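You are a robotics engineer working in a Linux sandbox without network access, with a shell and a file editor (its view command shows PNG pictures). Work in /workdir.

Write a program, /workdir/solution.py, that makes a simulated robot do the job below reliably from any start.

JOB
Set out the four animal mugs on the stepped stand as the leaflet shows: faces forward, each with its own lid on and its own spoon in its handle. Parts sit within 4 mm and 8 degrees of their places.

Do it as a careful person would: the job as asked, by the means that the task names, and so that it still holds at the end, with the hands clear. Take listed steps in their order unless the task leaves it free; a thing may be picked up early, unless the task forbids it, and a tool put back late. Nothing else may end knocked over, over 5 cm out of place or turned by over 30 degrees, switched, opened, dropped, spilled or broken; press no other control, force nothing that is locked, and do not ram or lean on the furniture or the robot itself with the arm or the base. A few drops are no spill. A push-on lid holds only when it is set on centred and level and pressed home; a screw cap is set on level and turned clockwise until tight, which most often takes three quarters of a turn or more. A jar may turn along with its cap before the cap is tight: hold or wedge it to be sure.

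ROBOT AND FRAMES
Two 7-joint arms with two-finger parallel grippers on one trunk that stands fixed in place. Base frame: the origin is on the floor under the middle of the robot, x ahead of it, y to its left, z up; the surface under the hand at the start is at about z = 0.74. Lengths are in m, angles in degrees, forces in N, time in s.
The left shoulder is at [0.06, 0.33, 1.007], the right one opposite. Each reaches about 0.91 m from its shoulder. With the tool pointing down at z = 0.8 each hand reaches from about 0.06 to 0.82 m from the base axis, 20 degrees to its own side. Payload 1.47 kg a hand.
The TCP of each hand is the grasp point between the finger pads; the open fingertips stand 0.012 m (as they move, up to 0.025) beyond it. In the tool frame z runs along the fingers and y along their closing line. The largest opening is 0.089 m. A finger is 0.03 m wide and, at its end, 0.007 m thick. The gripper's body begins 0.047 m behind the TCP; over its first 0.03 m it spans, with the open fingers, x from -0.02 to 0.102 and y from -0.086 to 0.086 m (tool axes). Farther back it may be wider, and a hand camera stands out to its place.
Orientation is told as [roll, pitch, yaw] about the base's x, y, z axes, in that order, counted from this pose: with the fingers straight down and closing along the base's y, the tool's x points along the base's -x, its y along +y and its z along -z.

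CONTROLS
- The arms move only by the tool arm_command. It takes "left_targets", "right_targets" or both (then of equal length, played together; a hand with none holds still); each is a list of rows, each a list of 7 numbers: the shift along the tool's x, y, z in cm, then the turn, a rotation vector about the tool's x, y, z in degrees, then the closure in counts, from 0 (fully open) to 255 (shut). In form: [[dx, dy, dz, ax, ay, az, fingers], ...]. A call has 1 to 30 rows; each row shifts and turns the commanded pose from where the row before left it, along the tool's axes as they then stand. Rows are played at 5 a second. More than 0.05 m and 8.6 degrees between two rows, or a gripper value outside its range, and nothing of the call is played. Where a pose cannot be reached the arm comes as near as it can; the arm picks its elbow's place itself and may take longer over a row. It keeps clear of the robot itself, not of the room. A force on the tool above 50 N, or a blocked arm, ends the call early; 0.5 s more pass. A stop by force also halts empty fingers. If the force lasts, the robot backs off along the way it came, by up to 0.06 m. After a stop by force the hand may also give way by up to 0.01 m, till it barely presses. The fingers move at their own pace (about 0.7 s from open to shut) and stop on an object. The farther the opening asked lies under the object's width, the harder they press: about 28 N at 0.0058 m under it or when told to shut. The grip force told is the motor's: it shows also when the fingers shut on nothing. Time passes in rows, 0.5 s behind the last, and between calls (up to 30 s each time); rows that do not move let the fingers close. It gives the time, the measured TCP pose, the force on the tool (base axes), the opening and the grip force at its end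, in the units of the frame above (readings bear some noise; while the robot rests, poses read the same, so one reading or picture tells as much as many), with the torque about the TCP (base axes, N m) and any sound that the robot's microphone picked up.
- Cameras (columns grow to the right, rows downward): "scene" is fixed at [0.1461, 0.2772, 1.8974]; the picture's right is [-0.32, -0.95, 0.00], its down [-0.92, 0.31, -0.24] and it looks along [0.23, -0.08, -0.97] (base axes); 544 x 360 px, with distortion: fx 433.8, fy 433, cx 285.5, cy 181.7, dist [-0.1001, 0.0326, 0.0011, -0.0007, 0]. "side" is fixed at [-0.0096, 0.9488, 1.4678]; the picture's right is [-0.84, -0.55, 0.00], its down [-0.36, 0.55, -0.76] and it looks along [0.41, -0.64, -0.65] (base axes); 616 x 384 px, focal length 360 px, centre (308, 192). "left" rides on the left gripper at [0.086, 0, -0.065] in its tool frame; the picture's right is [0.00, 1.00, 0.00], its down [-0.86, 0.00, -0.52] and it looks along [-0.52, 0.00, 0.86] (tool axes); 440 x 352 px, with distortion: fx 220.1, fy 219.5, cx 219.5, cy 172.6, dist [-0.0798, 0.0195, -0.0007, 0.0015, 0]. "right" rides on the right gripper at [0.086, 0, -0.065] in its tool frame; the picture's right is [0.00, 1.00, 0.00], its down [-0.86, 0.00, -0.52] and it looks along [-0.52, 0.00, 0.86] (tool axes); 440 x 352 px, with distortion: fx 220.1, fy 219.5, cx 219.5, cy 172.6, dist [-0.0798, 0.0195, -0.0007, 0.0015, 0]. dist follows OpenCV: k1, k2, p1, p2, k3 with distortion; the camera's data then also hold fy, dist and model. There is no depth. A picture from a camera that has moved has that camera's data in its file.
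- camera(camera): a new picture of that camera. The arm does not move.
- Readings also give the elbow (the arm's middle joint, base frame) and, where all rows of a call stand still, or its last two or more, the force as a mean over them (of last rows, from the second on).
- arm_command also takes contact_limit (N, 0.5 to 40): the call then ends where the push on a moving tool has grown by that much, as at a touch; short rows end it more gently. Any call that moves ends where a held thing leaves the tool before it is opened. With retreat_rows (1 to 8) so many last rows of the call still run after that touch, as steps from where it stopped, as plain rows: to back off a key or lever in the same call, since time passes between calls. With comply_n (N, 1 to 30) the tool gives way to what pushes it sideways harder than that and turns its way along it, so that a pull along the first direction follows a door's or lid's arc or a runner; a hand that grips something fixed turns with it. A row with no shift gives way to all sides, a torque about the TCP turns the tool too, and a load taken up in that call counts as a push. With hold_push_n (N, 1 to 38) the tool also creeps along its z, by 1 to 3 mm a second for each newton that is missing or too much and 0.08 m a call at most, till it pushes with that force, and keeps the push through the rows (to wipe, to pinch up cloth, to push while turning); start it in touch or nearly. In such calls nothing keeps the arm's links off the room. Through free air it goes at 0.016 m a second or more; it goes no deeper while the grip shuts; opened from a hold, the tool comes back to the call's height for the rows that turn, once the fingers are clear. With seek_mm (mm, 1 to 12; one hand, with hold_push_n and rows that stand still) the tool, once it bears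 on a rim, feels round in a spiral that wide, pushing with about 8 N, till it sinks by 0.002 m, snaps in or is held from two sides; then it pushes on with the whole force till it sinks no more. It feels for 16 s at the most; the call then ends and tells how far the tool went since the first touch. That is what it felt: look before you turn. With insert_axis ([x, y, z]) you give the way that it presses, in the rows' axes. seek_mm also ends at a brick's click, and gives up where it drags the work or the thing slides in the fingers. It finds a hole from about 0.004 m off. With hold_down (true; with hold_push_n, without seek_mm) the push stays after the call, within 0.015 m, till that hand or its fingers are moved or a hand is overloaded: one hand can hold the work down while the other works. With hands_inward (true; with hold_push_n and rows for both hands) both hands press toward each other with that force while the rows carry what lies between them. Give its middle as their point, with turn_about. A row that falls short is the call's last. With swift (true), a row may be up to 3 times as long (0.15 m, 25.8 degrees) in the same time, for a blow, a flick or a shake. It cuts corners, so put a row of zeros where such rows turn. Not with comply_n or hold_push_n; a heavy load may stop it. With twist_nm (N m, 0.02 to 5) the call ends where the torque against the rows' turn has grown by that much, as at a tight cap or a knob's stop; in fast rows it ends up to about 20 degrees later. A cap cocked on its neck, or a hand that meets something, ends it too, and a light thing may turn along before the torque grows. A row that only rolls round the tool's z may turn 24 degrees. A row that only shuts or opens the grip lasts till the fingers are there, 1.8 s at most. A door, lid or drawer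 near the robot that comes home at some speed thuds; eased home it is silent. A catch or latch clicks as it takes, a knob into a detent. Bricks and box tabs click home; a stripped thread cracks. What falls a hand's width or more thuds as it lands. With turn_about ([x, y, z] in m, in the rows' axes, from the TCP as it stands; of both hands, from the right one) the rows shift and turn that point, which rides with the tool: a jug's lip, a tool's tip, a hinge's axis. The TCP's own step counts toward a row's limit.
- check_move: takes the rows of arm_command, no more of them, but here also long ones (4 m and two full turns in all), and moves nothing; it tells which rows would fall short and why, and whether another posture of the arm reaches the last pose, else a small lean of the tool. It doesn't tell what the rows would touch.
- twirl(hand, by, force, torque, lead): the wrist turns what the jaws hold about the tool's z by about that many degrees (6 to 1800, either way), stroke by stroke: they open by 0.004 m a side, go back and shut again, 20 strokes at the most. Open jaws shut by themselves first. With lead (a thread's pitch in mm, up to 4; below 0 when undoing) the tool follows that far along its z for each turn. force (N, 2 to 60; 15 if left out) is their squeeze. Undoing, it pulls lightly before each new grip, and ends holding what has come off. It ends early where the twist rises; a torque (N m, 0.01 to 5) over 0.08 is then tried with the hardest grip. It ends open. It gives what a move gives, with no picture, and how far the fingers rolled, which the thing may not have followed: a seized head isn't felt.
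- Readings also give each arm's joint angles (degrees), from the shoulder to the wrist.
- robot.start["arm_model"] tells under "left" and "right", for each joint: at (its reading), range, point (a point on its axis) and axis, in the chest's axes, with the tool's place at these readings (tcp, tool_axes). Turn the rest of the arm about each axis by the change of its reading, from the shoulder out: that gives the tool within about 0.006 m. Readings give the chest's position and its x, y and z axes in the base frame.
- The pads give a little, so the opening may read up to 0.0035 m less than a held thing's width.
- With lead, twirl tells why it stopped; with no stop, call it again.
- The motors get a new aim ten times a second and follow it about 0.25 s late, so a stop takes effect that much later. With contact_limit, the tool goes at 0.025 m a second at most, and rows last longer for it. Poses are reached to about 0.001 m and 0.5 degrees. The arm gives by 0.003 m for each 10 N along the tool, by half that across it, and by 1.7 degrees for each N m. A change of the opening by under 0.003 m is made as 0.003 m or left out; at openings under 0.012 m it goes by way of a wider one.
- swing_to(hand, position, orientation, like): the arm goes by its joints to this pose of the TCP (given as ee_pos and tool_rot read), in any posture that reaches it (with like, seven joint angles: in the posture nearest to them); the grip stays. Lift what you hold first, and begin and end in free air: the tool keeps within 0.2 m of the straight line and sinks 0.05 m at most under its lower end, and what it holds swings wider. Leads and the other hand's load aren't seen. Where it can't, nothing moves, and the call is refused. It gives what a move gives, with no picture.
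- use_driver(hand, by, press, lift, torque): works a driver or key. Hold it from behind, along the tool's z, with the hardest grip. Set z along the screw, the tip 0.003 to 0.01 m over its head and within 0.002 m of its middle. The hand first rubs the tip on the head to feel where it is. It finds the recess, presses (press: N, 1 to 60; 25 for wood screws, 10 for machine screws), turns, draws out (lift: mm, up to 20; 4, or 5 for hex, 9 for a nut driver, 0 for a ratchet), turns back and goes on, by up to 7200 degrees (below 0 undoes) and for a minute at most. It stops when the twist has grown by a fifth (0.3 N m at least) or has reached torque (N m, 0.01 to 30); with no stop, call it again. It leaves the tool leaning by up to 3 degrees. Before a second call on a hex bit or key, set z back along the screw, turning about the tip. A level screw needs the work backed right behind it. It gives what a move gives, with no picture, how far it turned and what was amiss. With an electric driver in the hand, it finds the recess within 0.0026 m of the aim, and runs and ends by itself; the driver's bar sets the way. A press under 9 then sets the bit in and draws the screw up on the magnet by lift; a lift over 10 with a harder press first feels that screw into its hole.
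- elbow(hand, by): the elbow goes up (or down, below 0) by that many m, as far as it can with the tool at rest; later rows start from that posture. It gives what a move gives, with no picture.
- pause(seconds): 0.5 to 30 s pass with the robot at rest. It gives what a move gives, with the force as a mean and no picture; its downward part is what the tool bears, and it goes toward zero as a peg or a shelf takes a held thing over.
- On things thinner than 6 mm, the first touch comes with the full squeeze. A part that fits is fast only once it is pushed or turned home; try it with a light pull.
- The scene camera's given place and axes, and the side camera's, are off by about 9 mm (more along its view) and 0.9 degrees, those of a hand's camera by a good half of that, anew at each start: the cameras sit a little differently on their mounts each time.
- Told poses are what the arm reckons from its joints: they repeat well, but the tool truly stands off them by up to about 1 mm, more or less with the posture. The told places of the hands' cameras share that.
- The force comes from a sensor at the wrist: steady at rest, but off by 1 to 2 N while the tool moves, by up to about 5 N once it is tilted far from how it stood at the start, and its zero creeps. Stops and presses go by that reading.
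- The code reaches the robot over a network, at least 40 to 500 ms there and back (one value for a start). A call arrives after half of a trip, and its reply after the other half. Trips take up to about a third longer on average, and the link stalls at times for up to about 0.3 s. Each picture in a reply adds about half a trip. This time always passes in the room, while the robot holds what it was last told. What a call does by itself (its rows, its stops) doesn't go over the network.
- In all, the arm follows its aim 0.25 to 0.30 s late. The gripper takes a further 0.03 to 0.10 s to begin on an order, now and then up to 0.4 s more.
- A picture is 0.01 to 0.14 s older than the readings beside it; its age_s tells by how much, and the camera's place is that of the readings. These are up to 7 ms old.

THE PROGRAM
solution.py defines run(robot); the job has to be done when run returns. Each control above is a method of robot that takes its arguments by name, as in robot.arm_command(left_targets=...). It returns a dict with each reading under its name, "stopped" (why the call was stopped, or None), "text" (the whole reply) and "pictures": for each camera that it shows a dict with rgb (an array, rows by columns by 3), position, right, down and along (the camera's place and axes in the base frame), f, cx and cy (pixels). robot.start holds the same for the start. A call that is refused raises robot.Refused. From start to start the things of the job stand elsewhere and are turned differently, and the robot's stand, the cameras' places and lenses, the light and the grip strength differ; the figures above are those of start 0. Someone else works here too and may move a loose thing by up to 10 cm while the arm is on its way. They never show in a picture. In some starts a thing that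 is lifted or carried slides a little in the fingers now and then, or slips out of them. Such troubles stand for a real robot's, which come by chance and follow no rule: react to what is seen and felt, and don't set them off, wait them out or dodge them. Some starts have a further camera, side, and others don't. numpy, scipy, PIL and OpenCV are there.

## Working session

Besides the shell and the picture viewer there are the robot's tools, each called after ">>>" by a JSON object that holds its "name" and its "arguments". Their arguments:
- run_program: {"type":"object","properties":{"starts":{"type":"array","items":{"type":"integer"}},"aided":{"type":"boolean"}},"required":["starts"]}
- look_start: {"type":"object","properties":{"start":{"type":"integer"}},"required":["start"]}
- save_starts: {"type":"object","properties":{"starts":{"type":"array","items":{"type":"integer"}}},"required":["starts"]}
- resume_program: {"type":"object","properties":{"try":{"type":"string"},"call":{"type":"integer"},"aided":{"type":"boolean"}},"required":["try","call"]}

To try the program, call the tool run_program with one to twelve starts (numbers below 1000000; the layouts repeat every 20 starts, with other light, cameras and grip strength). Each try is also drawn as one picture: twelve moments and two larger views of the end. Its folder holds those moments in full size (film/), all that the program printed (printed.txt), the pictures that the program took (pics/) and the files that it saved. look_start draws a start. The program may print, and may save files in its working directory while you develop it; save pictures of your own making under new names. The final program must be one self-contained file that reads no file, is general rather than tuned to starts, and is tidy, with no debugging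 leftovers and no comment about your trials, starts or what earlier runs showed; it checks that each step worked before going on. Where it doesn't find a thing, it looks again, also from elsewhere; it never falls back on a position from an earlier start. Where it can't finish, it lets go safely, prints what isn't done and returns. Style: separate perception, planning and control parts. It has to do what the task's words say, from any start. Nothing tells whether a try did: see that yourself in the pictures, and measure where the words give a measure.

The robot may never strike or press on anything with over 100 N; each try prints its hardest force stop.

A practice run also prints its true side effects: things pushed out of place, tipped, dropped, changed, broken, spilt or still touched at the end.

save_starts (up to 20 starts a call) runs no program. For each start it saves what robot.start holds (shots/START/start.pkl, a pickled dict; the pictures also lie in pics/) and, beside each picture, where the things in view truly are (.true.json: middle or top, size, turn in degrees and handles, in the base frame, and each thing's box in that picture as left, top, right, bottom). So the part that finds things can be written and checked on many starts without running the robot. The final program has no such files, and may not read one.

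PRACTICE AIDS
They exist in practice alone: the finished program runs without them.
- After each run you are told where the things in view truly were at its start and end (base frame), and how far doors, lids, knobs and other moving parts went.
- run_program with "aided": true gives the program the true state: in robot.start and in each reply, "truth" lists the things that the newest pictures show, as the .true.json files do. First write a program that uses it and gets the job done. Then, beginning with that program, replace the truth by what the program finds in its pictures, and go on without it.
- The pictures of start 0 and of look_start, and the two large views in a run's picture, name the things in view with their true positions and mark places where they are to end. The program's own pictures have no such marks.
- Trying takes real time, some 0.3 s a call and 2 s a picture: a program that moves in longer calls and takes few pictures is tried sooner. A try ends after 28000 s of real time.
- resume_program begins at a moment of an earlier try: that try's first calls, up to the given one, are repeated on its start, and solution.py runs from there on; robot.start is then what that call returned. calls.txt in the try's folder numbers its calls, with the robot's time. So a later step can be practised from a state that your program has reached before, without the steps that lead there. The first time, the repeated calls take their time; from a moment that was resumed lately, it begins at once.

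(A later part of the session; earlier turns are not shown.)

```bash
cd /workdir && cat src/e_job.py
```

```text
# =============================================================================
# The job
# =============================================================================

class Rig:
    """The two hands with their cameras; one works while the other waits aside."""

    def __init__(self, robot):
        self.hands = {side: Hand(robot, side) for side in ("left", "right")}
        chest = np.array(robot.start["chest position"])
        arms = {side: Arm(robot.start["arm_model"][side], chest) for side in self.hands}
        self.world = World([arm.shoulder for arm in arms.values()])
        self.planner, self.perception = Planner(self.world, arms), Perception(self.world)
        self.glare = dict.fromkeys(self.hands, 0.0)

    def handicaps(self):
        """What speaks against each hand: that it is parked, or that its pictures are washed out."""
        return {side: hand.parked + 6 * ramp(self.glare[side], 0.1, 0.3) for side, hand in self.hands.items()}

    def fly(self, hand, goal, load=None):
        points = hand_points(hand.width)
        if load:
            points = np.vstack([points, carry(inverse(hand.pose) @ load.pose, solid_points(load.kind))])
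        try:
            hand.follow(self.planner.route(hand.side, hand.aim, hand.joints, goal, points, [load]))
        except Refusal:
            hand.follow(self.planner.route(hand.side, hand.aim, hand.joints, goal, points, [load], 20 * DEG))

    def park(self, hand):
        if not hand.parked:
            self.fly(hand, PARKING[hand.side])
            hand.parked = True

    def rise(self):
        """Lifts the working hand above all that may have come near it."""
        for hand in self.hands.values():
            if not hand.parked:
                with contextlib.suppress(Setback):
                    hand.slide(self.planner.above(hand.side, hand.aim, 0, TABLE + 0.2 - hand.aim[2, 3]))

    def visit(self, hand, goal, opening=WIDE_OPEN):
        """Takes an empty hand to a pose, where it looks. The fingers are as narrow as may be on the way."""
        for other in self.hands.values():
            if other is not hand:
                self.park(other)
        if opening < hand.width:
            hand.set_opening(opening)
        self.fly(hand, goal)
        hand.set_opening(opening)
        return self.look(hand)

    def look(self, hand):
        view = View(self.perception.cameras[hand.side], hand.picture(), hand.pose, hand.width)
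        self.glare[hand.side] += 0.3 * (1 - view.legible.sum() / view.free.sum() - self.glare[hand.side])
        return view

    def look_at(self, sight, side=None):
        """A list with one view that is like the wished one, or with none if there is no such view."""
        handicaps = {side: 0} if side else self.handicaps()
        for side, pose in self.planner.viewpoints(sight, handicaps)[:24:6]:
            with contextlib.suppress(Setback):
                return [self.visit(self.hands[side], pose)]
        return []


class Scout:
    """Chooses where to look, until what is needed has been seen."""

    def __init__(self, rig):
        self.rig, self.world, self.perception = rig, rig.world, rig.perception
        self.faced = set()  # the lids whose front is known
        self.checked = set()  # pairs of a part and a neighbour that has been searched for on its account

    def overlook(self):
        views = []
        for side, poses in OVERVIEWS.items():
            for pose in poses:
                with contextlib.suppress(Setback):
                    views.append(self.rig.visit(self.rig.hands[side], pose))
        if not views:
            raise Setback("no hand can look over the table")
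        return views

    def comb(self, views):
        """Looks at the table patch by patch, from other sides, for as long as something is missing."""
        for yaw, x in ((45, 0.35), (200, 0.6), (-60, 0.5)):
            if not self.world.missing():
                return
            for y in (-0.25, 0.05, 0.35, 0.65):
                views += self.rig.look_at(Sight(np.array([x, y, TABLE]), yaw * DEG, 70 * DEG, 0.46))
            self.perception.find_missing(views)

    def survey(self):
        """Finds all things and calibrates the cameras on them."""
        views = self.overlook()
        self.perception.find_missing(views)
        if self.world.stand.pose is None or self.world.leaflet.pose is None:
            self.comb(views)
        if self.world.stand.pose is None:
            raise Setback("the stand is nowhere to be seen")
        spots = np.array([part.pose[:3, 3] for part in self.world.known() if part.kind in ("lid", "stand")])
        for side, target in (("left", self.world.stand.pose[:3, 3] + 0.04 * UP), ("right", spots.mean(0))):
            for yaw in (90, 180, 270, 0):
                views += self.rig.look_at(Sight(target, yaw * DEG, 60 * DEG, 0.36), side)
        self.perception.calibrate(views)
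        self.perception.find_missing(views)
        self.comb(views)
        self.world.first_spots = self.world.spots()

    def find_again(self, thing, spot):
        """Searches for a thing that may have left its place: around a spot at first, then everywhere."""
        self.rig.rise()
        views, lost_before = [], {t for t in self.world.missing() if (t.sort, t.animal) != (thing.sort, thing.animal)}
        for yaw in (0, 90, 180, 270):
            views += self.rig.look_at(Sight(np.append(spot, TABLE + 0.06), yaw * DEG, 62 * DEG, 0.32))
            if len(views) > 1:
                self.forget_unseen(views, [thing])
                self.perception.find_missing(views, spot)
                self.perception.find_fallen(views, [thing.sort], spot)
                if lost_before.issuperset(self.world.missing()):
                    return
        self.find_loose(views, [part for part in self.world.missing() if part not in lost_before])
        if not lost_before.issuperset(self.world.missing()):
            self.search(views, [thing])

    def find_loose(self, views, things):
        """Looks closely at the places where the lids among the things may have come to rest at an angle."""
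        for lid in [thing for thing in things if thing.kind == "lid"]:
            mug = self.world.base_of(lid)
            on_mug = [] if mug.pose is None else [mug.pose[:3, 3] + (MUG_HEIGHT + 0.012) * UP]
            for place in self.perception.hiding_places(views, lid) + on_mug:
                close = [view for yaw in range(45, 360, 90)
                         for view in self.rig.look_at(Sight(place, yaw * DEG, 66 * DEG, 0.24))]
                if len(close) > 1 and self.perception.find_loose_lid(close, lid, place):
                    for neighbour in self.world.mugs_around(self.world.stand_in(lid)):
                        self.perception.recognise(close, neighbour)
                    break

    def search(self, views, doubted=()):
        """Searches the whole table for what is missing, whether it stands or lies."""
        views += self.overlook()
        self.forget_unseen(views, doubted)
        self.perception.find_missing(views)
        self.perception.find_fallen(views)
        self.comb(views)
        self.perception.find_fallen(views)
        self.find_loose(views, self.world.missing())

    def search_afresh(self):
        """Drops what is believed of fallen parts, and searches again."""
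        for thing in self.world.known():
            if thing.kind in FALLEN:
                self.forget(thing)
        self.search([])

    def forget_unseen(self, views, things):
        for thing in things:
            if thing.pose is not None and not self.perception.recognise(views, thing):
                self.forget(thing)

    def forget(self, thing):
        for rider in self.world.riders(thing):
            self.forget(rider)
        self.faced.discard(thing)
        thing.pose = None

    def look_at_face(self, part, height, distance, pitch=0.0, behind=False):
        """Looks at the front or the back of a part."""
        yaw = yaw_of(part.pose) + (270 if behind else 90) * DEG
        subject = part, self.world.support(part, part.pose)
        sight = Sight(part.pose[:3, 3] + height * UP, yaw, 48 * DEG, distance, pitch, 32 * DEG, subject)
        views = self.rig.look_at(sight)
        for view in views:
            self.mind_neighbours(view, part)
        return views

    def mind_neighbours(self, view, part):
        """Checks in a view that the things around a part are where they were."""
        for thing in self.world.known([part]):
            if (thing.kind in ("mug", "lid", "block") and apart(thing.pose, part.pose)[0] < 0.25
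                    and (part, thing) not in self.checked and self.perception.belies(view, thing)):
                self.checked.add((part, thing))
                raise Astray(thing)

    def study_lid(self, lid):
        """Tells a lid's front from its back by the marks on its ears."""
        marks = {False: [], True: []}
        for distance, behind in itertools.product((0.12, 0.17), marks):
            for view in self.look_at_face(lid, 0.02, distance, 20 * DEG, behind):
                if not self.perception.measure([view], lid):
                    raise Astray(lid)
                marks[behind] += mark_strengths(view, lid, self.world.known())
            front, back = (np.mean(strengths or UNSEEN_MARKS) for strengths in marks.values())
            if all(marks.values()) and abs(front - back) > 0.3:
                break
        if not any(marks.values()):
            raise Setback(f"the ears of the {lid} are not in sight")
        if back > front:
            lid.pose = lid.pose @ turn(z=np.pi)
        self.faced.add(lid)

    def study_spoon(self, spoon):
        """Sees a spoon and its holder from the side that the hand's own view does not show; gives that view."""
        holder = self.world.support(spoon, spoon.pose)
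        for behind in (False, True):
            views = self.look_at_face(spoon, 0.06, 0.22, behind=behind)
            if views and not self.perception.recognise(views, holder):
                raise Astray(holder)
            if self.perception.shows(views, spoon):
                return views
        raise Astray(spoon)

    def study(self, part):
        """Takes the views that a part needs before it is picked up."""
        if part.kind == "lid" and part not in self.faced:
            self.study_lid(part)
        elif part.kind == "spoon":
            self.study_spoon(part)
        elif part.kind in ("block", *FALLEN) and part.sort != "lid" and part.pose is not None:
            views = self.look_at_face(part, 0.01, 0.2) + self.look_at_face(part, 0.01, 0.2, behind=True)
            if not self.perception.measure(views, part):
                raise Astray(part)

    def confirm(self, view, part):
        """Checks in a hand's view from above that a part is where it is believed to be, and measures it."""
        if part.kind != "spoon" and not self.perception.measure(
                [view], part, UNTURNED if part.kind == "lid" else STANDING):
            raise Astray(part)
        self.mind_neighbours(view, part)

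    def verify(self, hand, part):
        """Measures a part that a hand has just set down; where it seems off, with a second view."""
        if part.kind in LOOSE_LIDS:  # it settles once it is let go
            self.forget(part)
            raise Astray(self.world.part("lid", part.animal), hand.pose)
        if part.kind in FALLEN and tilt_of(part.pose) > 45 * DEG:
            lying, part = part, self.world.part(part.sort, part.animal)
            part.pose, lying.pose = lying.pose @ lying.laid, None
        holder = self.world.support(part, part.pose)
        if part.kind == "spoon" and holder.kind == "mug":
            self.perception.measure_nudge([self.rig.look(hand)] + self.study_spoon(part), holder, part)
        elif part.kind in ("spoon", *FALLEN):
            self.study(part)
        else:
            views = [self.rig.look(hand)] if part.kind == "mug" else self.look_at_face(part, 0.02, 0.2, 10 * DEG)
            if not self.perception.measure(views, part) or self.world.misfit(part) > NEAT:
                views += self.look_at_face(part, 0.03, 0.2, 10 * DEG, behind=part.kind == "lid")
                if not self.perception.measure(views, part):
                    raise Astray(part)

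    def review(self):
        """Looks the display over from the front and the back; gives the parts that neither view shows."""
        stand = self.world.stand
        if stand.pose is None:
            raise Setback("the stand is nowhere to be seen")
        views = [view for yaw in (90, 270) for view in self.rig.look_at(
            Sight(stand.pose[:3, 3] + 0.09 * UP, yaw_of(stand.pose) + yaw * DEG, 55 * DEG, 0.3))]
        return [part for part in self.world.parts
                if part.pose is not None and not any(self.perception.shows([view], part) for view in views)]


class Handler:
    """Picks parts up and sets them down, checking each step."""
    PROBES = (0, 0.003, -0.003, 0.0055, -0.0055)  # along the line of sight, where a held spoon's tip is unsure

    def __init__(self, rig, scout):
        self.rig, self.scout = rig, scout
        self.world, self.planner, self.perception = rig.world, rig.planner, rig.perception
        self.grip = None  # the held part's pose in the tool frame
        self.tries = collections.Counter()  # how often each hand has gone for each part

    def move(self, part, goals):
        """Brings a part to one of the goals, or to a spot on the way there."""
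        handicaps = {side: cost + self.tries[part, side] ** 2 / 2 for side, cost in self.rig.handicaps().items()}
        transfer = self.planner.transfer(part, goals, handicaps)
        hand = self.rig.hands[transfer.side]
        self.tries[part, hand.side] += 1
        self.reach_for(hand, part, transfer.grasp.tool)
        origin = part.pose
        try:
            self.lift(hand, part)
            self.set_down(hand, part, transfer.goal)
        except Exception:
            self.put_back(hand, part, origin)
            raise
        self.let_go(hand, part)
        self.scout.verify(hand, part)

    def reach_for(self, hand, part, grasp):
        """Brings the open fingers around a part, with a look before and after the way down."""
        handling, draw = HANDLING[part.kind], self.planner.draw_of(part.kind, part.pose)
        planned = part.pose @ grasp
        stand_off = self.planner.above(hand.side, raised(planned, draw), 0, handling.stand_off - draw)
        self.scout.confirm(self.rig.visit(hand, stand_off, handling.opening), part)
        if apart(planned, part.pose @ grasp)[1] > 15 * DEG:
            raise Setback(f"the {part} has turned")
        hand.slide(raised(part.pose @ grasp, draw), rest=False)
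        try:
            touched = hand.slide(part.pose @ grasp, touch=5)
            self.scout.confirm(self.rig.look(hand), part)
            distance, angle = apart(hand.aim, part.pose @ grasp)
            if touched or distance > 0.003 or angle > 6 * DEG:
                raise Setback(f"the fingers did not come around the {part}")
        except Setback:
            self.withdraw(hand, part)
            raise

    def holds(self, hand, part):
        return abs(hand.width - HANDLING[part.kind].width) < 0.0035

    def lift(self, hand, part):
        self.grip = inverse(hand.pose) @ part.pose
        hand.set_opening(0)
        if not self.holds(hand, part):
            raise Astray(part)
        hand.slide(shift(z=self.planner.draw_of(part.kind, part.pose)) @ hand.aim, stride=0.015)

    def watch(self, hand, part):
        """Checks that a part is still held, and measures how."""
        part.pose = hand.pose @ self.grip
        if not self.holds(hand, part):
            raise Astray(part)
        view = self.rig.look(hand)
        self.perception.measure_held(view, part, hand.pose)
        self.grip = inverse(hand.pose) @ part.pose
        return view

    def set_down(self, hand, part, goal):
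        """Carries a held part to a goal and lowers it until it is felt and seen to sit there."""
        handling, base = HANDLING[part.kind], self.world.support(part, goal)
        part.pose = hand.pose @ self.grip
        hover = self.planner.above(hand.side, goal @ inverse(self.grip), handling.insert, handling.hover)
        self.rig.fly(hand, hover, part)
        for probe in self.PROBES if part.sort == "spoon" else (0, 0, 0):
            view = self.watch(hand, part)
            if base is not None:
                goal = self.seat_on(view, part, base, goal)
            touched = self.lower(hand, part, shift(*(probe * np.cross(hand.aim[:3, 1], UP))) @ goal)
            if touched and part.kind == "mug" and level_error(goal, part.pose, TUBE_X) > 0.0012:
                touched = self.lower(hand, part, goal)  # its hold shows best where it touches down
            if touched and self.sits(part, goal):
                seen = part.kind in ("mug", "lid")  # these stay where they were last seen, the others settle
                part.pose = upright(*part.pose[:2, 3], goal[2, 3], yaw_of(part.pose)) if seen else goal
                return
            rise = max(0.003, (goal - part.pose)[2, 3] + handling.insert)
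            hand.slide(shift(z=rise) @ hand.aim, stride=0.015, rest=False)
            hand.slide(hover)
        raise Setback(f"the {part} does not go into its seat")

    def seat_on(self, view, part, base, goal):
        """A part's goal on a base, as the view from above it shows the base."""
        seat = inverse(base.pose) @ goal
        if (part.kind, base.kind) == ("spoon", "mug"):
            self.perception.measure_mouth(view, base)
        else:
            self.perception.measure([view], base, UNTURNED)
        if self.perception.belies(view, base):
            raise Astray(base)
        return base.pose @ seat

    def lower(self, hand, part, goal):
        """Lowers a held part straight onto a goal; tells whether it touched anything."""
        aim = goal @ inverse(part.pose) @ hand.aim
        touched = (hand.slide(shift(z=HANDLING[part.kind].insert) @ aim, stride=0.005, touch=4)
                   or hand.slide(shift(z=-0.012) @ aim, stride=0.003, touch=2.5))
        self.watch(hand, part)
        return touched

    @staticmethod
    def sits(part, goal):
        height, twist = (part.pose - goal)[2, 3], yaw_of(inverse(goal) @ part.pose)
        if part.sort == "spoon":
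            return -0.006 < height < 0.018  # deep enough in its hole to slide home
        if part.kind in FALLEN:
            return abs(height) < 0.008
        return level_error(goal, part.pose) < 0.002 and abs(height) < 0.0035 and abs(twist) < 3 * DEG

    def put_back(self, hand, part, origin):
        """After a setback, returns the part to where it came from, or else lowers it onto what is below."""
        hand.settle()
        if self.holds(hand, part):
            try:
                self.set_down(hand, part, origin)
                self.let_go(hand, part)
                return
            except Setback:
                if self.holds(hand, part):
                    with contextlib.suppress(Setback):
                        hand.slide(shift(z=TABLE - hand.aim[2, 3]) @ hand.aim, stride=0.004, touch=2.5)
        part.pose = origin
        self.scout.faced.discard(part)
        self.let_go(hand, part)
        raise Astray(part, hand.pose)

    def let_go(self, hand, part):
        hand.set_opening(HANDLING[part.kind].opening)
        self.withdraw(hand, part)

    def withdraw(self, hand, part):
        handling = HANDLING[part.kind]
        hand.slide(raised(hand.aim, handling.draw), rest=False)
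        hand.slide(self.planner.above(hand.side, hand.aim, 0, handling.stand_off - handling.draw))


class Job:
    """Sets the parts out in the leaflet's order, and puts right what has gone wrong."""
    ATTEMPTS = 6
    PASSABLE = 0.9  # the share of the tolerance that will do where a part does not come out neater

    def __init__(self, robot):
        self.rig = Rig(robot)
        self.world, self.scout = self.rig.world, Scout(self.rig)
        self.handler = Handler(self.rig, self.scout)
        self.troubles = {}  # what last went wrong with each part

    def in_place(self, part, share=1.0):
        """Whether a part has been seen in its place, within a share of the tolerance."""
        return self.world.misfit(part) < share and (part.kind != "lid" or part in self.scout.faced)

    def due(self, part, share):
        """Whether a part is to be moved now: it has fallen, or is not in its place while its base is."""
        if part.pose is None:
            return part not in self.world.missing()
        base = self.world.base_of(part)
        ready = base.pose is not None if part.kind == "mug" else self.in_place(base)
        return ready and not self.in_place(part, share)

    def set_out(self, part, share):
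        """Works on a part until it is in its place; the first attempts aim at a share of the tolerance."""
        for attempt in range(self.ATTEMPTS):
            if not self.due(part, share if attempt < 3 else self.PASSABLE):
                return
            try:
                if part.pose is None:
                    self.rescue(self.world.stand_in(part))
                    continue
                self.clear(part)
                self.scout.study(part)
                if not self.in_place(part, share):
                    self.handler.move(part, [self.world.goal_of(part)])
            except Astray as astray:
                self.scout.find_again(astray.thing, astray.spot)
            except Setback as setback:
                self.troubles[part] = setback

    def set_out_all(self, kind, share):
        """Sets out the parts of one kind; one that has fallen may only be reached once the others are away."""
        parts = [part for part in self.world.parts if part.kind == kind]
        for part in parts:
            self.set_out(part, share)
        for part in parts:
            if part.pose is None:
                self.set_out(part, share)

    def clear(self, part):
        for rider in self.world.riders(part)[::-1]:
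            self.put_aside(rider)

    def put_aside(self, part):
        """Stands a spoon in the block, or a mug or a lid upright on the table."""
        self.clear(part)
        self.scout.study(part)
        if part.kind == "lying spoon":
            self.scout.study(self.world.block)
        goals = self.rig.planner.aside_goals(part)
        if not goals:
            raise Setback(f"there is no place for the {part}")
        self.handler.move(part, goals)

    def rescue(self, fallen):
        """Picks a fallen part up or, where mugs on the stand hem it in, takes one of them away."""
        try:
            self.put_aside(fallen)
        except NoWay:
            for mug in filter(self.world.on_display, self.world.mugs_around(fallen)):
                with contextlib.suppress(NoWay):
                    self.put_aside(mug)
                    raise Astray(fallen) from None
            raise

    def run(self):
        self.scout.survey()
        for share in (NEAT, self.PASSABLE, self.PASSABLE):
            if any(part.pose is None for part in self.world.parts):
                self.scout.search_afresh()
            for step, kind in enumerate(PART_KINDS):
                self.set_out_all(kind, share)
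                for earlier in PART_KINDS[:step + 1] if step else ():  # a rescue may have undone some of them
                    self.set_out_all(earlier, self.PASSABLE)
            for part in self.scout.review():
                if part.pose is not None:
                    self.scout.find_again(part, part.pose[:2, 3])
            if all(self.in_place(part) for part in self.world.parts):
                return

    def finish(self):
        for hand in self.rig.hands.values():
            with contextlib.suppress(Setback):
                self.rig.park(hand)
        undone = [part for part in self.world.parts if not self.in_place(part)]
        for part in undone:
            reason = "not found" if part in self.world.missing() else self.troubles.get(part, "not set out")
            print(f"Not in place: the {part} ({reason})")
        if not undone:
            print("All parts are in their places.")


def run(robot):
    job = Job(robot)
    try:
        job.run()
    except Exception as trouble:
        print(f"Cannot go on: {trouble}")
    job.finish()
```

```bash
cd /workdir && cat src/a_geometry.py
```

```text
"""Set out four animal mugs, with their lids and spoons, on the stepped stand.

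Parts: geometry (poses, shapes, the display), perception (models fitted to the
hand cameras' pictures), planning (reach, clearance, grasps), control (the
hands) and the job that ties them together. Units are metres and radians.
"""
import collections
import contextlib
import functools
import itertools
from dataclasses import dataclass, field

import cv2
import numpy as np
from scipy.ndimage import gaussian_filter1d
from scipy.optimize import linear_sum_assignment
from scipy.spatial import ConvexHull
from scipy.spatial.transform import Rotation

# =============================================================================
# Geometry
# =============================================================================

DEG = np.pi / 180
UP = np.array([0.0, 0.0, 1.0])


def shift(x=0.0, y=0.0, z=0.0):
    pose = np.eye(4)
    pose[:3, 3] = x, y, z
    return pose


def turn(x=0.0, y=0.0, z=0.0):
    """The pose that turns by the given rotation vector."""
    pose = np.eye(4)
    pose[:3, :3] = cv2.Rodrigues(np.array([x, y, z], float))[0]
    return pose


def upright(x, y, z, yaw):
    return shift(x, y, z) @ turn(z=yaw)


def nudge(step):
    """The pose of a six-vector: shift, then rotation vector."""
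    return shift(*step[:3]) @ turn(*step[3:])


def inverse(pose):
    return np.linalg.inv(pose)


def carry(pose, points):
    """Points given in the frame of a pose (or of a stack of poses), in its parent frame."""
    return points @ np.swapaxes(pose[..., :3, :3], -1, -2) + (
        pose[..., None, :3, 3] if np.ndim(points) > 1 else pose[..., :3, 3])


def rotvec_of(pose):
    return Rotation.from_matrix(pose[..., :3, :3]).as_rotvec()


def yaw_of(pose):
    return np.arctan2(pose[1, 0] - pose[0, 1], pose[0, 0] + pose[1, 1])


def tilt_of(pose):
    return np.arccos(np.clip(pose[2, 2], -1, 1))


def apart(a, b):
    """Distance and angle between two poses."""
    between = inverse(a) @ b
    return np.linalg.norm(between[:3, 3]), np.linalg.norm(rotvec_of(between))


def level_error(goal, pose, arm=0.0):
    """How far a pose is off a goal sideways, at its origin or at the end of an arm along its x."""
    points = np.array([[0, 0, 0], [arm, 0, 0]])
    return np.linalg.norm((carry(inverse(goal) @ pose, points) - points)[:, :2], axis=1).max()


def blend(a, b, fractions):
    """Poses on the straight way from a to b."""
    axis = rotvec_of(inverse(a) @ b)
    return np.array([shift(*(f * (b - a)[:3, 3])) @ a @ turn(*(f * axis)) for f in fractions])


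def wrap(angle):
    return (angle + np.pi) % (2 * np.pi) - np.pi


def unit(vectors):
    return vectors / np.maximum(np.linalg.norm(vectors, axis=-1, keepdims=True), 1e-12)


def grid(*axes):
    return np.stack(np.meshgrid(*axes, indexing="ij"), -1).reshape(-1, len(axes))


def circle(x, y, z, radius, count):
    angles = np.arange(count) * 2 * np.pi / count
    return np.c_[x + radius * np.cos(angles), y + radius * np.sin(angles), np.full(count, z)]


# A part's frame has its origin under its middle, x to the viewer's right (where
# the handle is) and its face toward -y. The stand's frame is laid out alike.
TABLE = 0.74
PART_KINDS = ("mug", "lid", "spoon")
ANIMALS = ("frog", "bunny", "koala", "fox")  # in the leaflet's order: upper step first
LOW_STEP, HIGH_STEP = 0.024, 0.062
RINGS = {"bunny": (-0.095, 0.060, HIGH_STEP), "frog": (0.060, 0.060, HIGH_STEP),
         "fox": (-0.095, -0.055, LOW_STEP), "koala": (0.060, -0.055, LOW_STEP)}
RING_RADII = (0.036, 0.0425)
STAND_HALF, RISER = (0.1498, 0.1148), 0.0052  # the riser is where the upper step begins
STEP_EDGES = (0.0225, 0.0606)  # the heights at which the steps' bevelled edges show
MUG_HEIGHT, MUG_RADIUS, MUG_BORE = 0.072, 0.037, 0.033
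TUBE_X, TUBE_TOP, TUBE_RADIUS, TUBE_BORE = 0.064, 0.068, 0.0085, 0.0042
LID_RADIUS, LID_EDGE, LID_SEAT = 0.039, 0.0107, 0.065
KNOB_RADIUS, KNOB_TOP = 0.0085, 0.037
PLUG_RADIUS, PLUG_HEIGHT = 0.030, 0.007  # the pale part of a lid that goes into the mug
SPOON_LENGTH, SPOON_SEAT, SPOON_LEAN = 0.110, 0.020, 1.7 * DEG  # it leans so in the block
SOCKET_FLOOR, SOCKET_TOP, SOCKETS = 0.008, 0.036, (-0.078, -0.026, 0.026, 0.078)
LEAFLET_SIZE, LEAFLET_LEAN = (0.42, 0.305), 29.8 * DEG
CARTON_SIZE = (0.26, 0.17, 0.12)
NEAT = 0.5  # the share of the allowed error up to which a part is left as it is


def lid_on_edge(tilt):
    """The pose of a lid that rests on its rim with its top tilted toward y, its middle above the origin."""
    return shift(z=LID_RADIUS * np.sin(tilt) + 0.0018 * abs(np.cos(tilt))) @ turn(x=-tilt) @ shift(z=-0.009)


# While a part lies fallen over, a thing of another kind stands in for it. FALLEN gives the part's own kind, and its
# pose in that thing's frame: either the part's own frame, or one that lies level with y from its foot to its top.
LID_LAID = lid_on_edge(142 * DEG)  # it rests on its rim and its knob
SPOON_LAID = shift(0, -SPOON_LENGTH / 2, 0.0035) @ turn(x=-90 * DEG)
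MUG_LAID = shift(0, -MUG_HEIGHT / 2, MUG_RADIUS) @ turn(x=-90 * DEG)
MUG_ROLL = np.arcsin((MUG_RADIUS - TUBE_RADIUS) / TUBE_X)  # it rolls until it rests on its handle
FALLEN = {"lying spoon": ("spoon", SPOON_LAID), "face-up mug": ("mug", MUG_LAID @ turn(z=MUG_ROLL)),
          "face-down mug": ("mug", MUG_LAID @ turn(z=np.pi - MUG_ROLL)),
          "askew lid": ("lid", np.eye(4)), "upturned lid": ("lid", LID_LAID)}
LOOSE_LIDS = ("askew lid", "upturned lid")


def slab(x, y, z, rounding=0.0, frame=np.eye(4)):
    """A solid over the given spans whose upright edges are rounded."""
    spans = np.array([x, y, z], float)
    return frame @ shift(*spans.mean(1)), np.diff(spans)[:, 0] / 2, rounding


def drum(radius, z, x=0.0):
    return slab((x - radius, x + radius), (-radius, radius), z, radius)


SOLIDS = {
    "mug": [drum(MUG_RADIUS, (0, MUG_HEIGHT)),
            slab((0.03, TUBE_X + TUBE_RADIUS), (-TUBE_RADIUS, TUBE_RADIUS), (0.01, TUBE_TOP), 0.008)],
    "lid": [drum(LID_RADIUS, (0.006, 0.015)), drum(KNOB_RADIUS, (0, KNOB_TOP)),
            slab((0.02, 0.04), (-0.005, 0.005), (0.012, 0.042), 0.004),
            slab((-0.04, -0.02), (-0.005, 0.005), (0.012, 0.042), 0.004)],
    "spoon": [drum(0.0035, (0, 0.08)), slab((-0.012, 0.012), (-0.004, 0.004), (0.075, SPOON_LENGTH))],
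    "stand": [slab((-0.15, 0.15), (-0.115, 0.115), (0, LOW_STEP)),
              slab((-0.15, 0.15), (0.005, 0.115), (0, HIGH_STEP))],
    "block": [slab((-0.105, 0.105), (-0.028, 0.028), (0, 0.014)),
              slab((-0.09, 0.09), (-0.012, 0.012), (0, SOCKET_TOP), 0.012)],
    "leaflet": [slab((-0.215, 0.215), (-0.005, 0.2), (0, LEAFLET_SIZE[1]), 0, turn(x=-LEAFLET_LEAN))],
    "carton": [slab((-0.135, 0.135), (0, CARTON_SIZE[1]), (0, CARTON_SIZE[2]))],
    "arm base": [drum(0.075, (-0.27, -0.06)), drum(0.12, (-0.06, 0.3))],
}
SOLIDS.update({kind: [(laid @ frame, half, rounding) for frame, half, rounding in SOLIDS[sort]]
               for kind, (sort, laid) in FALLEN.items()})


def clearance(points, things, table=True):
    """For each set of points (the last but one axis), its distance from the things and the table."""
    gap = np.minimum(points[..., 2] - TABLE if table else np.ones(points.shape[:-1]), 0.06)
    for thing in things:
        for frame, half, rounding in SOLIDS[thing.kind]:
            pose = thing.pose @ frame
            near = ((points - pose[:3, 3]) ** 2).sum(-1) < (np.linalg.norm(half) + 0.06) ** 2
            over = np.abs((points[near] - pose[:3, 3]) @ pose[:3, :3]) - half
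            flat = over[:, :2] + rounding
            flat = np.linalg.norm(np.maximum(flat, 0), axis=1) + np.minimum(flat.max(1), 0) - rounding
            both = np.c_[flat, over[:, 2]]
            gap[near] = np.minimum(gap[near], np.linalg.norm(np.maximum(both, 0), axis=1)
                                   + np.minimum(both.max(1), 0))
    return gap.min(-1)


@dataclass(eq=False)
class Thing:
    kind: str
    animal: str = None
    pose: np.ndarray = None  # None while its place is unknown

    @property
    def sort(self):
        """Its kind, whether it stands or lies."""
        return FALLEN[self.kind][0] if self.kind in FALLEN else self.kind

    @property
    def laid(self):
        """The pose, in its frame, of the part that it stands in for."""
        return FALLEN[self.kind][1] if self.kind in FALLEN else np.eye(4)

    def __str__(self):
        return f"{self.animal} {self.kind}" if self.animal else self.kind


class World:
    """What is known of the things on the table."""

    def __init__(self, shoulders):
        self.shoulders = np.array(shoulders)
        self.parts = [Thing(kind, animal) for kind in PART_KINDS for animal in ANIMALS]
        self.stand, self.block = Thing("stand"), Thing("block")
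        self.leaflet, self.carton = Thing("leaflet"), Thing("carton")
        self.things = self.parts + [self.stand, self.block, self.leaflet, self.carton]
        self.things += [Thing(kind, animal) for kind in FALLEN for animal in ANIMALS]
        self.things += [Thing("arm base", pose=shift(*shoulder)) for shoulder in shoulders]
        self.first_spots = []  # where the things stood at first

    def part(self, kind, animal):
        return next(t for t in self.things if (t.kind, t.animal) == (kind, animal))

    def known(self, without=()):
        return [t for t in self.things if t.pose is not None and t not in without]

    def missing(self):
        """The things whose place is unknown. A part's is known if it stands or lies somewhere."""
        found = {(t.sort, t.animal) for t in self.known()}
        return [t for t in self.things if (t.sort, t.animal) not in found]

    def spots(self):
        return [t.pose[:2, 3] for t in self.known() if t.kind != "arm base"]

    def stand_in(self, part):
        """The thing that stands in for a part that has fallen over."""
        return next(t for t in self.known() if (t.sort, t.animal) == (part.kind, part.animal))

    def base_of(self, part):
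        """The thing that a part is set on."""
        return self.stand if part.kind == "mug" else self.part("mug", part.animal)

    def goal_of(self, part):
        seat = {"mug": RINGS[part.animal], "lid": (0, 0, LID_SEAT), "spoon": (TUBE_X, 0, SPOON_SEAT)}
        return self.base_of(part).pose @ shift(*seat[part.kind])

    def misfit(self, part):
        """How far a part is from its place, as a share of what is allowed; a mug's handle counts too."""
        if part.pose is None or self.base_of(part).pose is None:
            return np.inf
        goal = self.goal_of(part)
        off = np.hypot(level_error(goal, part.pose, TUBE_X * (part.kind == "mug")), (part.pose - goal)[2, 3])
        return max(off / 0.004, abs(yaw_of(inverse(goal) @ part.pose)) / (8 * DEG))

    def support(self, part, pose):
        """The thing on or in which a part at a pose rests; None for the table."""
        for thing in self.known([part]):
            if thing.kind in ("mug", "block", "stand") and thing.kind != part.kind and clearance(
                    pose[None, :3, 3], [thing], table=False) < 0.006:
                return thing
        return None

    def on_display(self, thing):
        """Whether a thing rests on the stand, or on a mug that does."""
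        holder = self.support(thing, thing.pose) if thing.animal else None
        return holder is not None and (holder is self.stand or self.on_display(holder))

    def riders(self, thing):
        return [p for p in self.parts if p.pose is not None and self.support(p, p.pose) is thing]

    def mugs_around(self, thing):
        """The standing mugs close to a thing, the nearest first."""
        gaps = {mug: clearance(thing.pose[None, :3, 3], [mug], table=False)
                for mug in self.known([thing]) if mug.kind == "mug"}
        return sorted((mug for mug in gaps if gaps[mug] < 0.06), key=gaps.get)

    def empty_handles(self):
        """The poses that a spoon would have in the handles that hold none."""
        return [mug.pose @ shift(TUBE_X, 0, SPOON_SEAT) for mug in self.known()
                if mug.kind == "mug" and all(rider.kind != "spoon" for rider in self.riders(mug))]

    def empty_sockets(self):
        """The poses that a spoon would have in the block's sockets that hold none."""
        seats = [self.block.pose @ shift(x, 0, SOCKET_FLOOR) for x in SOCKETS if self.block.pose is not None]
        return [seat for seat in seats if all(apart(seat, spoon.pose)[0] > 0.02 for spoon in self.riders(self.block))]

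    def move(self, thing, pose):
        """Corrects the pose of a thing, together with what rests on it."""
        for rider in self.riders(thing):
            self.move(rider, pose @ inverse(thing.pose) @ rider.pose)
        thing.pose = pose


class Setback(Exception):
    """A step did not work out; the job looks again and makes a new plan."""


class Refusal(Setback):
    """The robot refused a move, so nothing moved."""


class NoWay(Setback):
    """There is no plan for moving a part as things stand."""


class Astray(Setback):
    """A thing does not seem to be where it was believed to be; it is to be sought near there, or near a pose."""

    def __init__(self, thing, near=None):
        super().__init__(f"the {thing} is not where it was")
        self.thing, self.spot = thing, (thing.pose if near is None else near)[:2, 3]


# The hand. FINGERS_DOWN is the tool's orientation at roll, pitch and yaw zero.
FINGERS_DOWN = np.diag([-1.0, 1.0, -1.0, 1.0])
CAMERA_TILT = 31.1 * DEG
CAMERA_ON_TOOL = shift(0.086, 0, -0.065) @ turn(y=-CAMERA_TILT) @ turn(z=90 * DEG)
WIDE_OPEN = 0.0889
ARM_REACH = 0.8  # over the table, from a shoulder


def tip_reach(opening):
    """How far the fingertips stand beyond the TCP; they swing out as they close."""
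    return np.sqrt(0.055 ** 2 - (0.035465 - (WIDE_OPEN - opening) / 2) ** 2) - 0.030039


# A finger's cross-section: outward from its pad and along the tool from its tip.
FINGER_OUTLINE = [(0, 0), (0.007, 0), (0, -0.012), (0.008, -0.012), (0, -0.024), (0.011, -0.024), (0, -0.037),
                  (0.014, -0.035), (0.023, -0.043), (0.032, -0.051), (0.042, -0.059), (0.042, -0.075),
                  (0.016, -0.055)]


def finger_points(opening, side, section=FINGER_OUTLINE):
    return np.array([(x, side * (opening / 2 + y), tip_reach(opening) + z)
                     for y, z in section for x in (-0.015, -0.005, 0.005, 0.015)])
```

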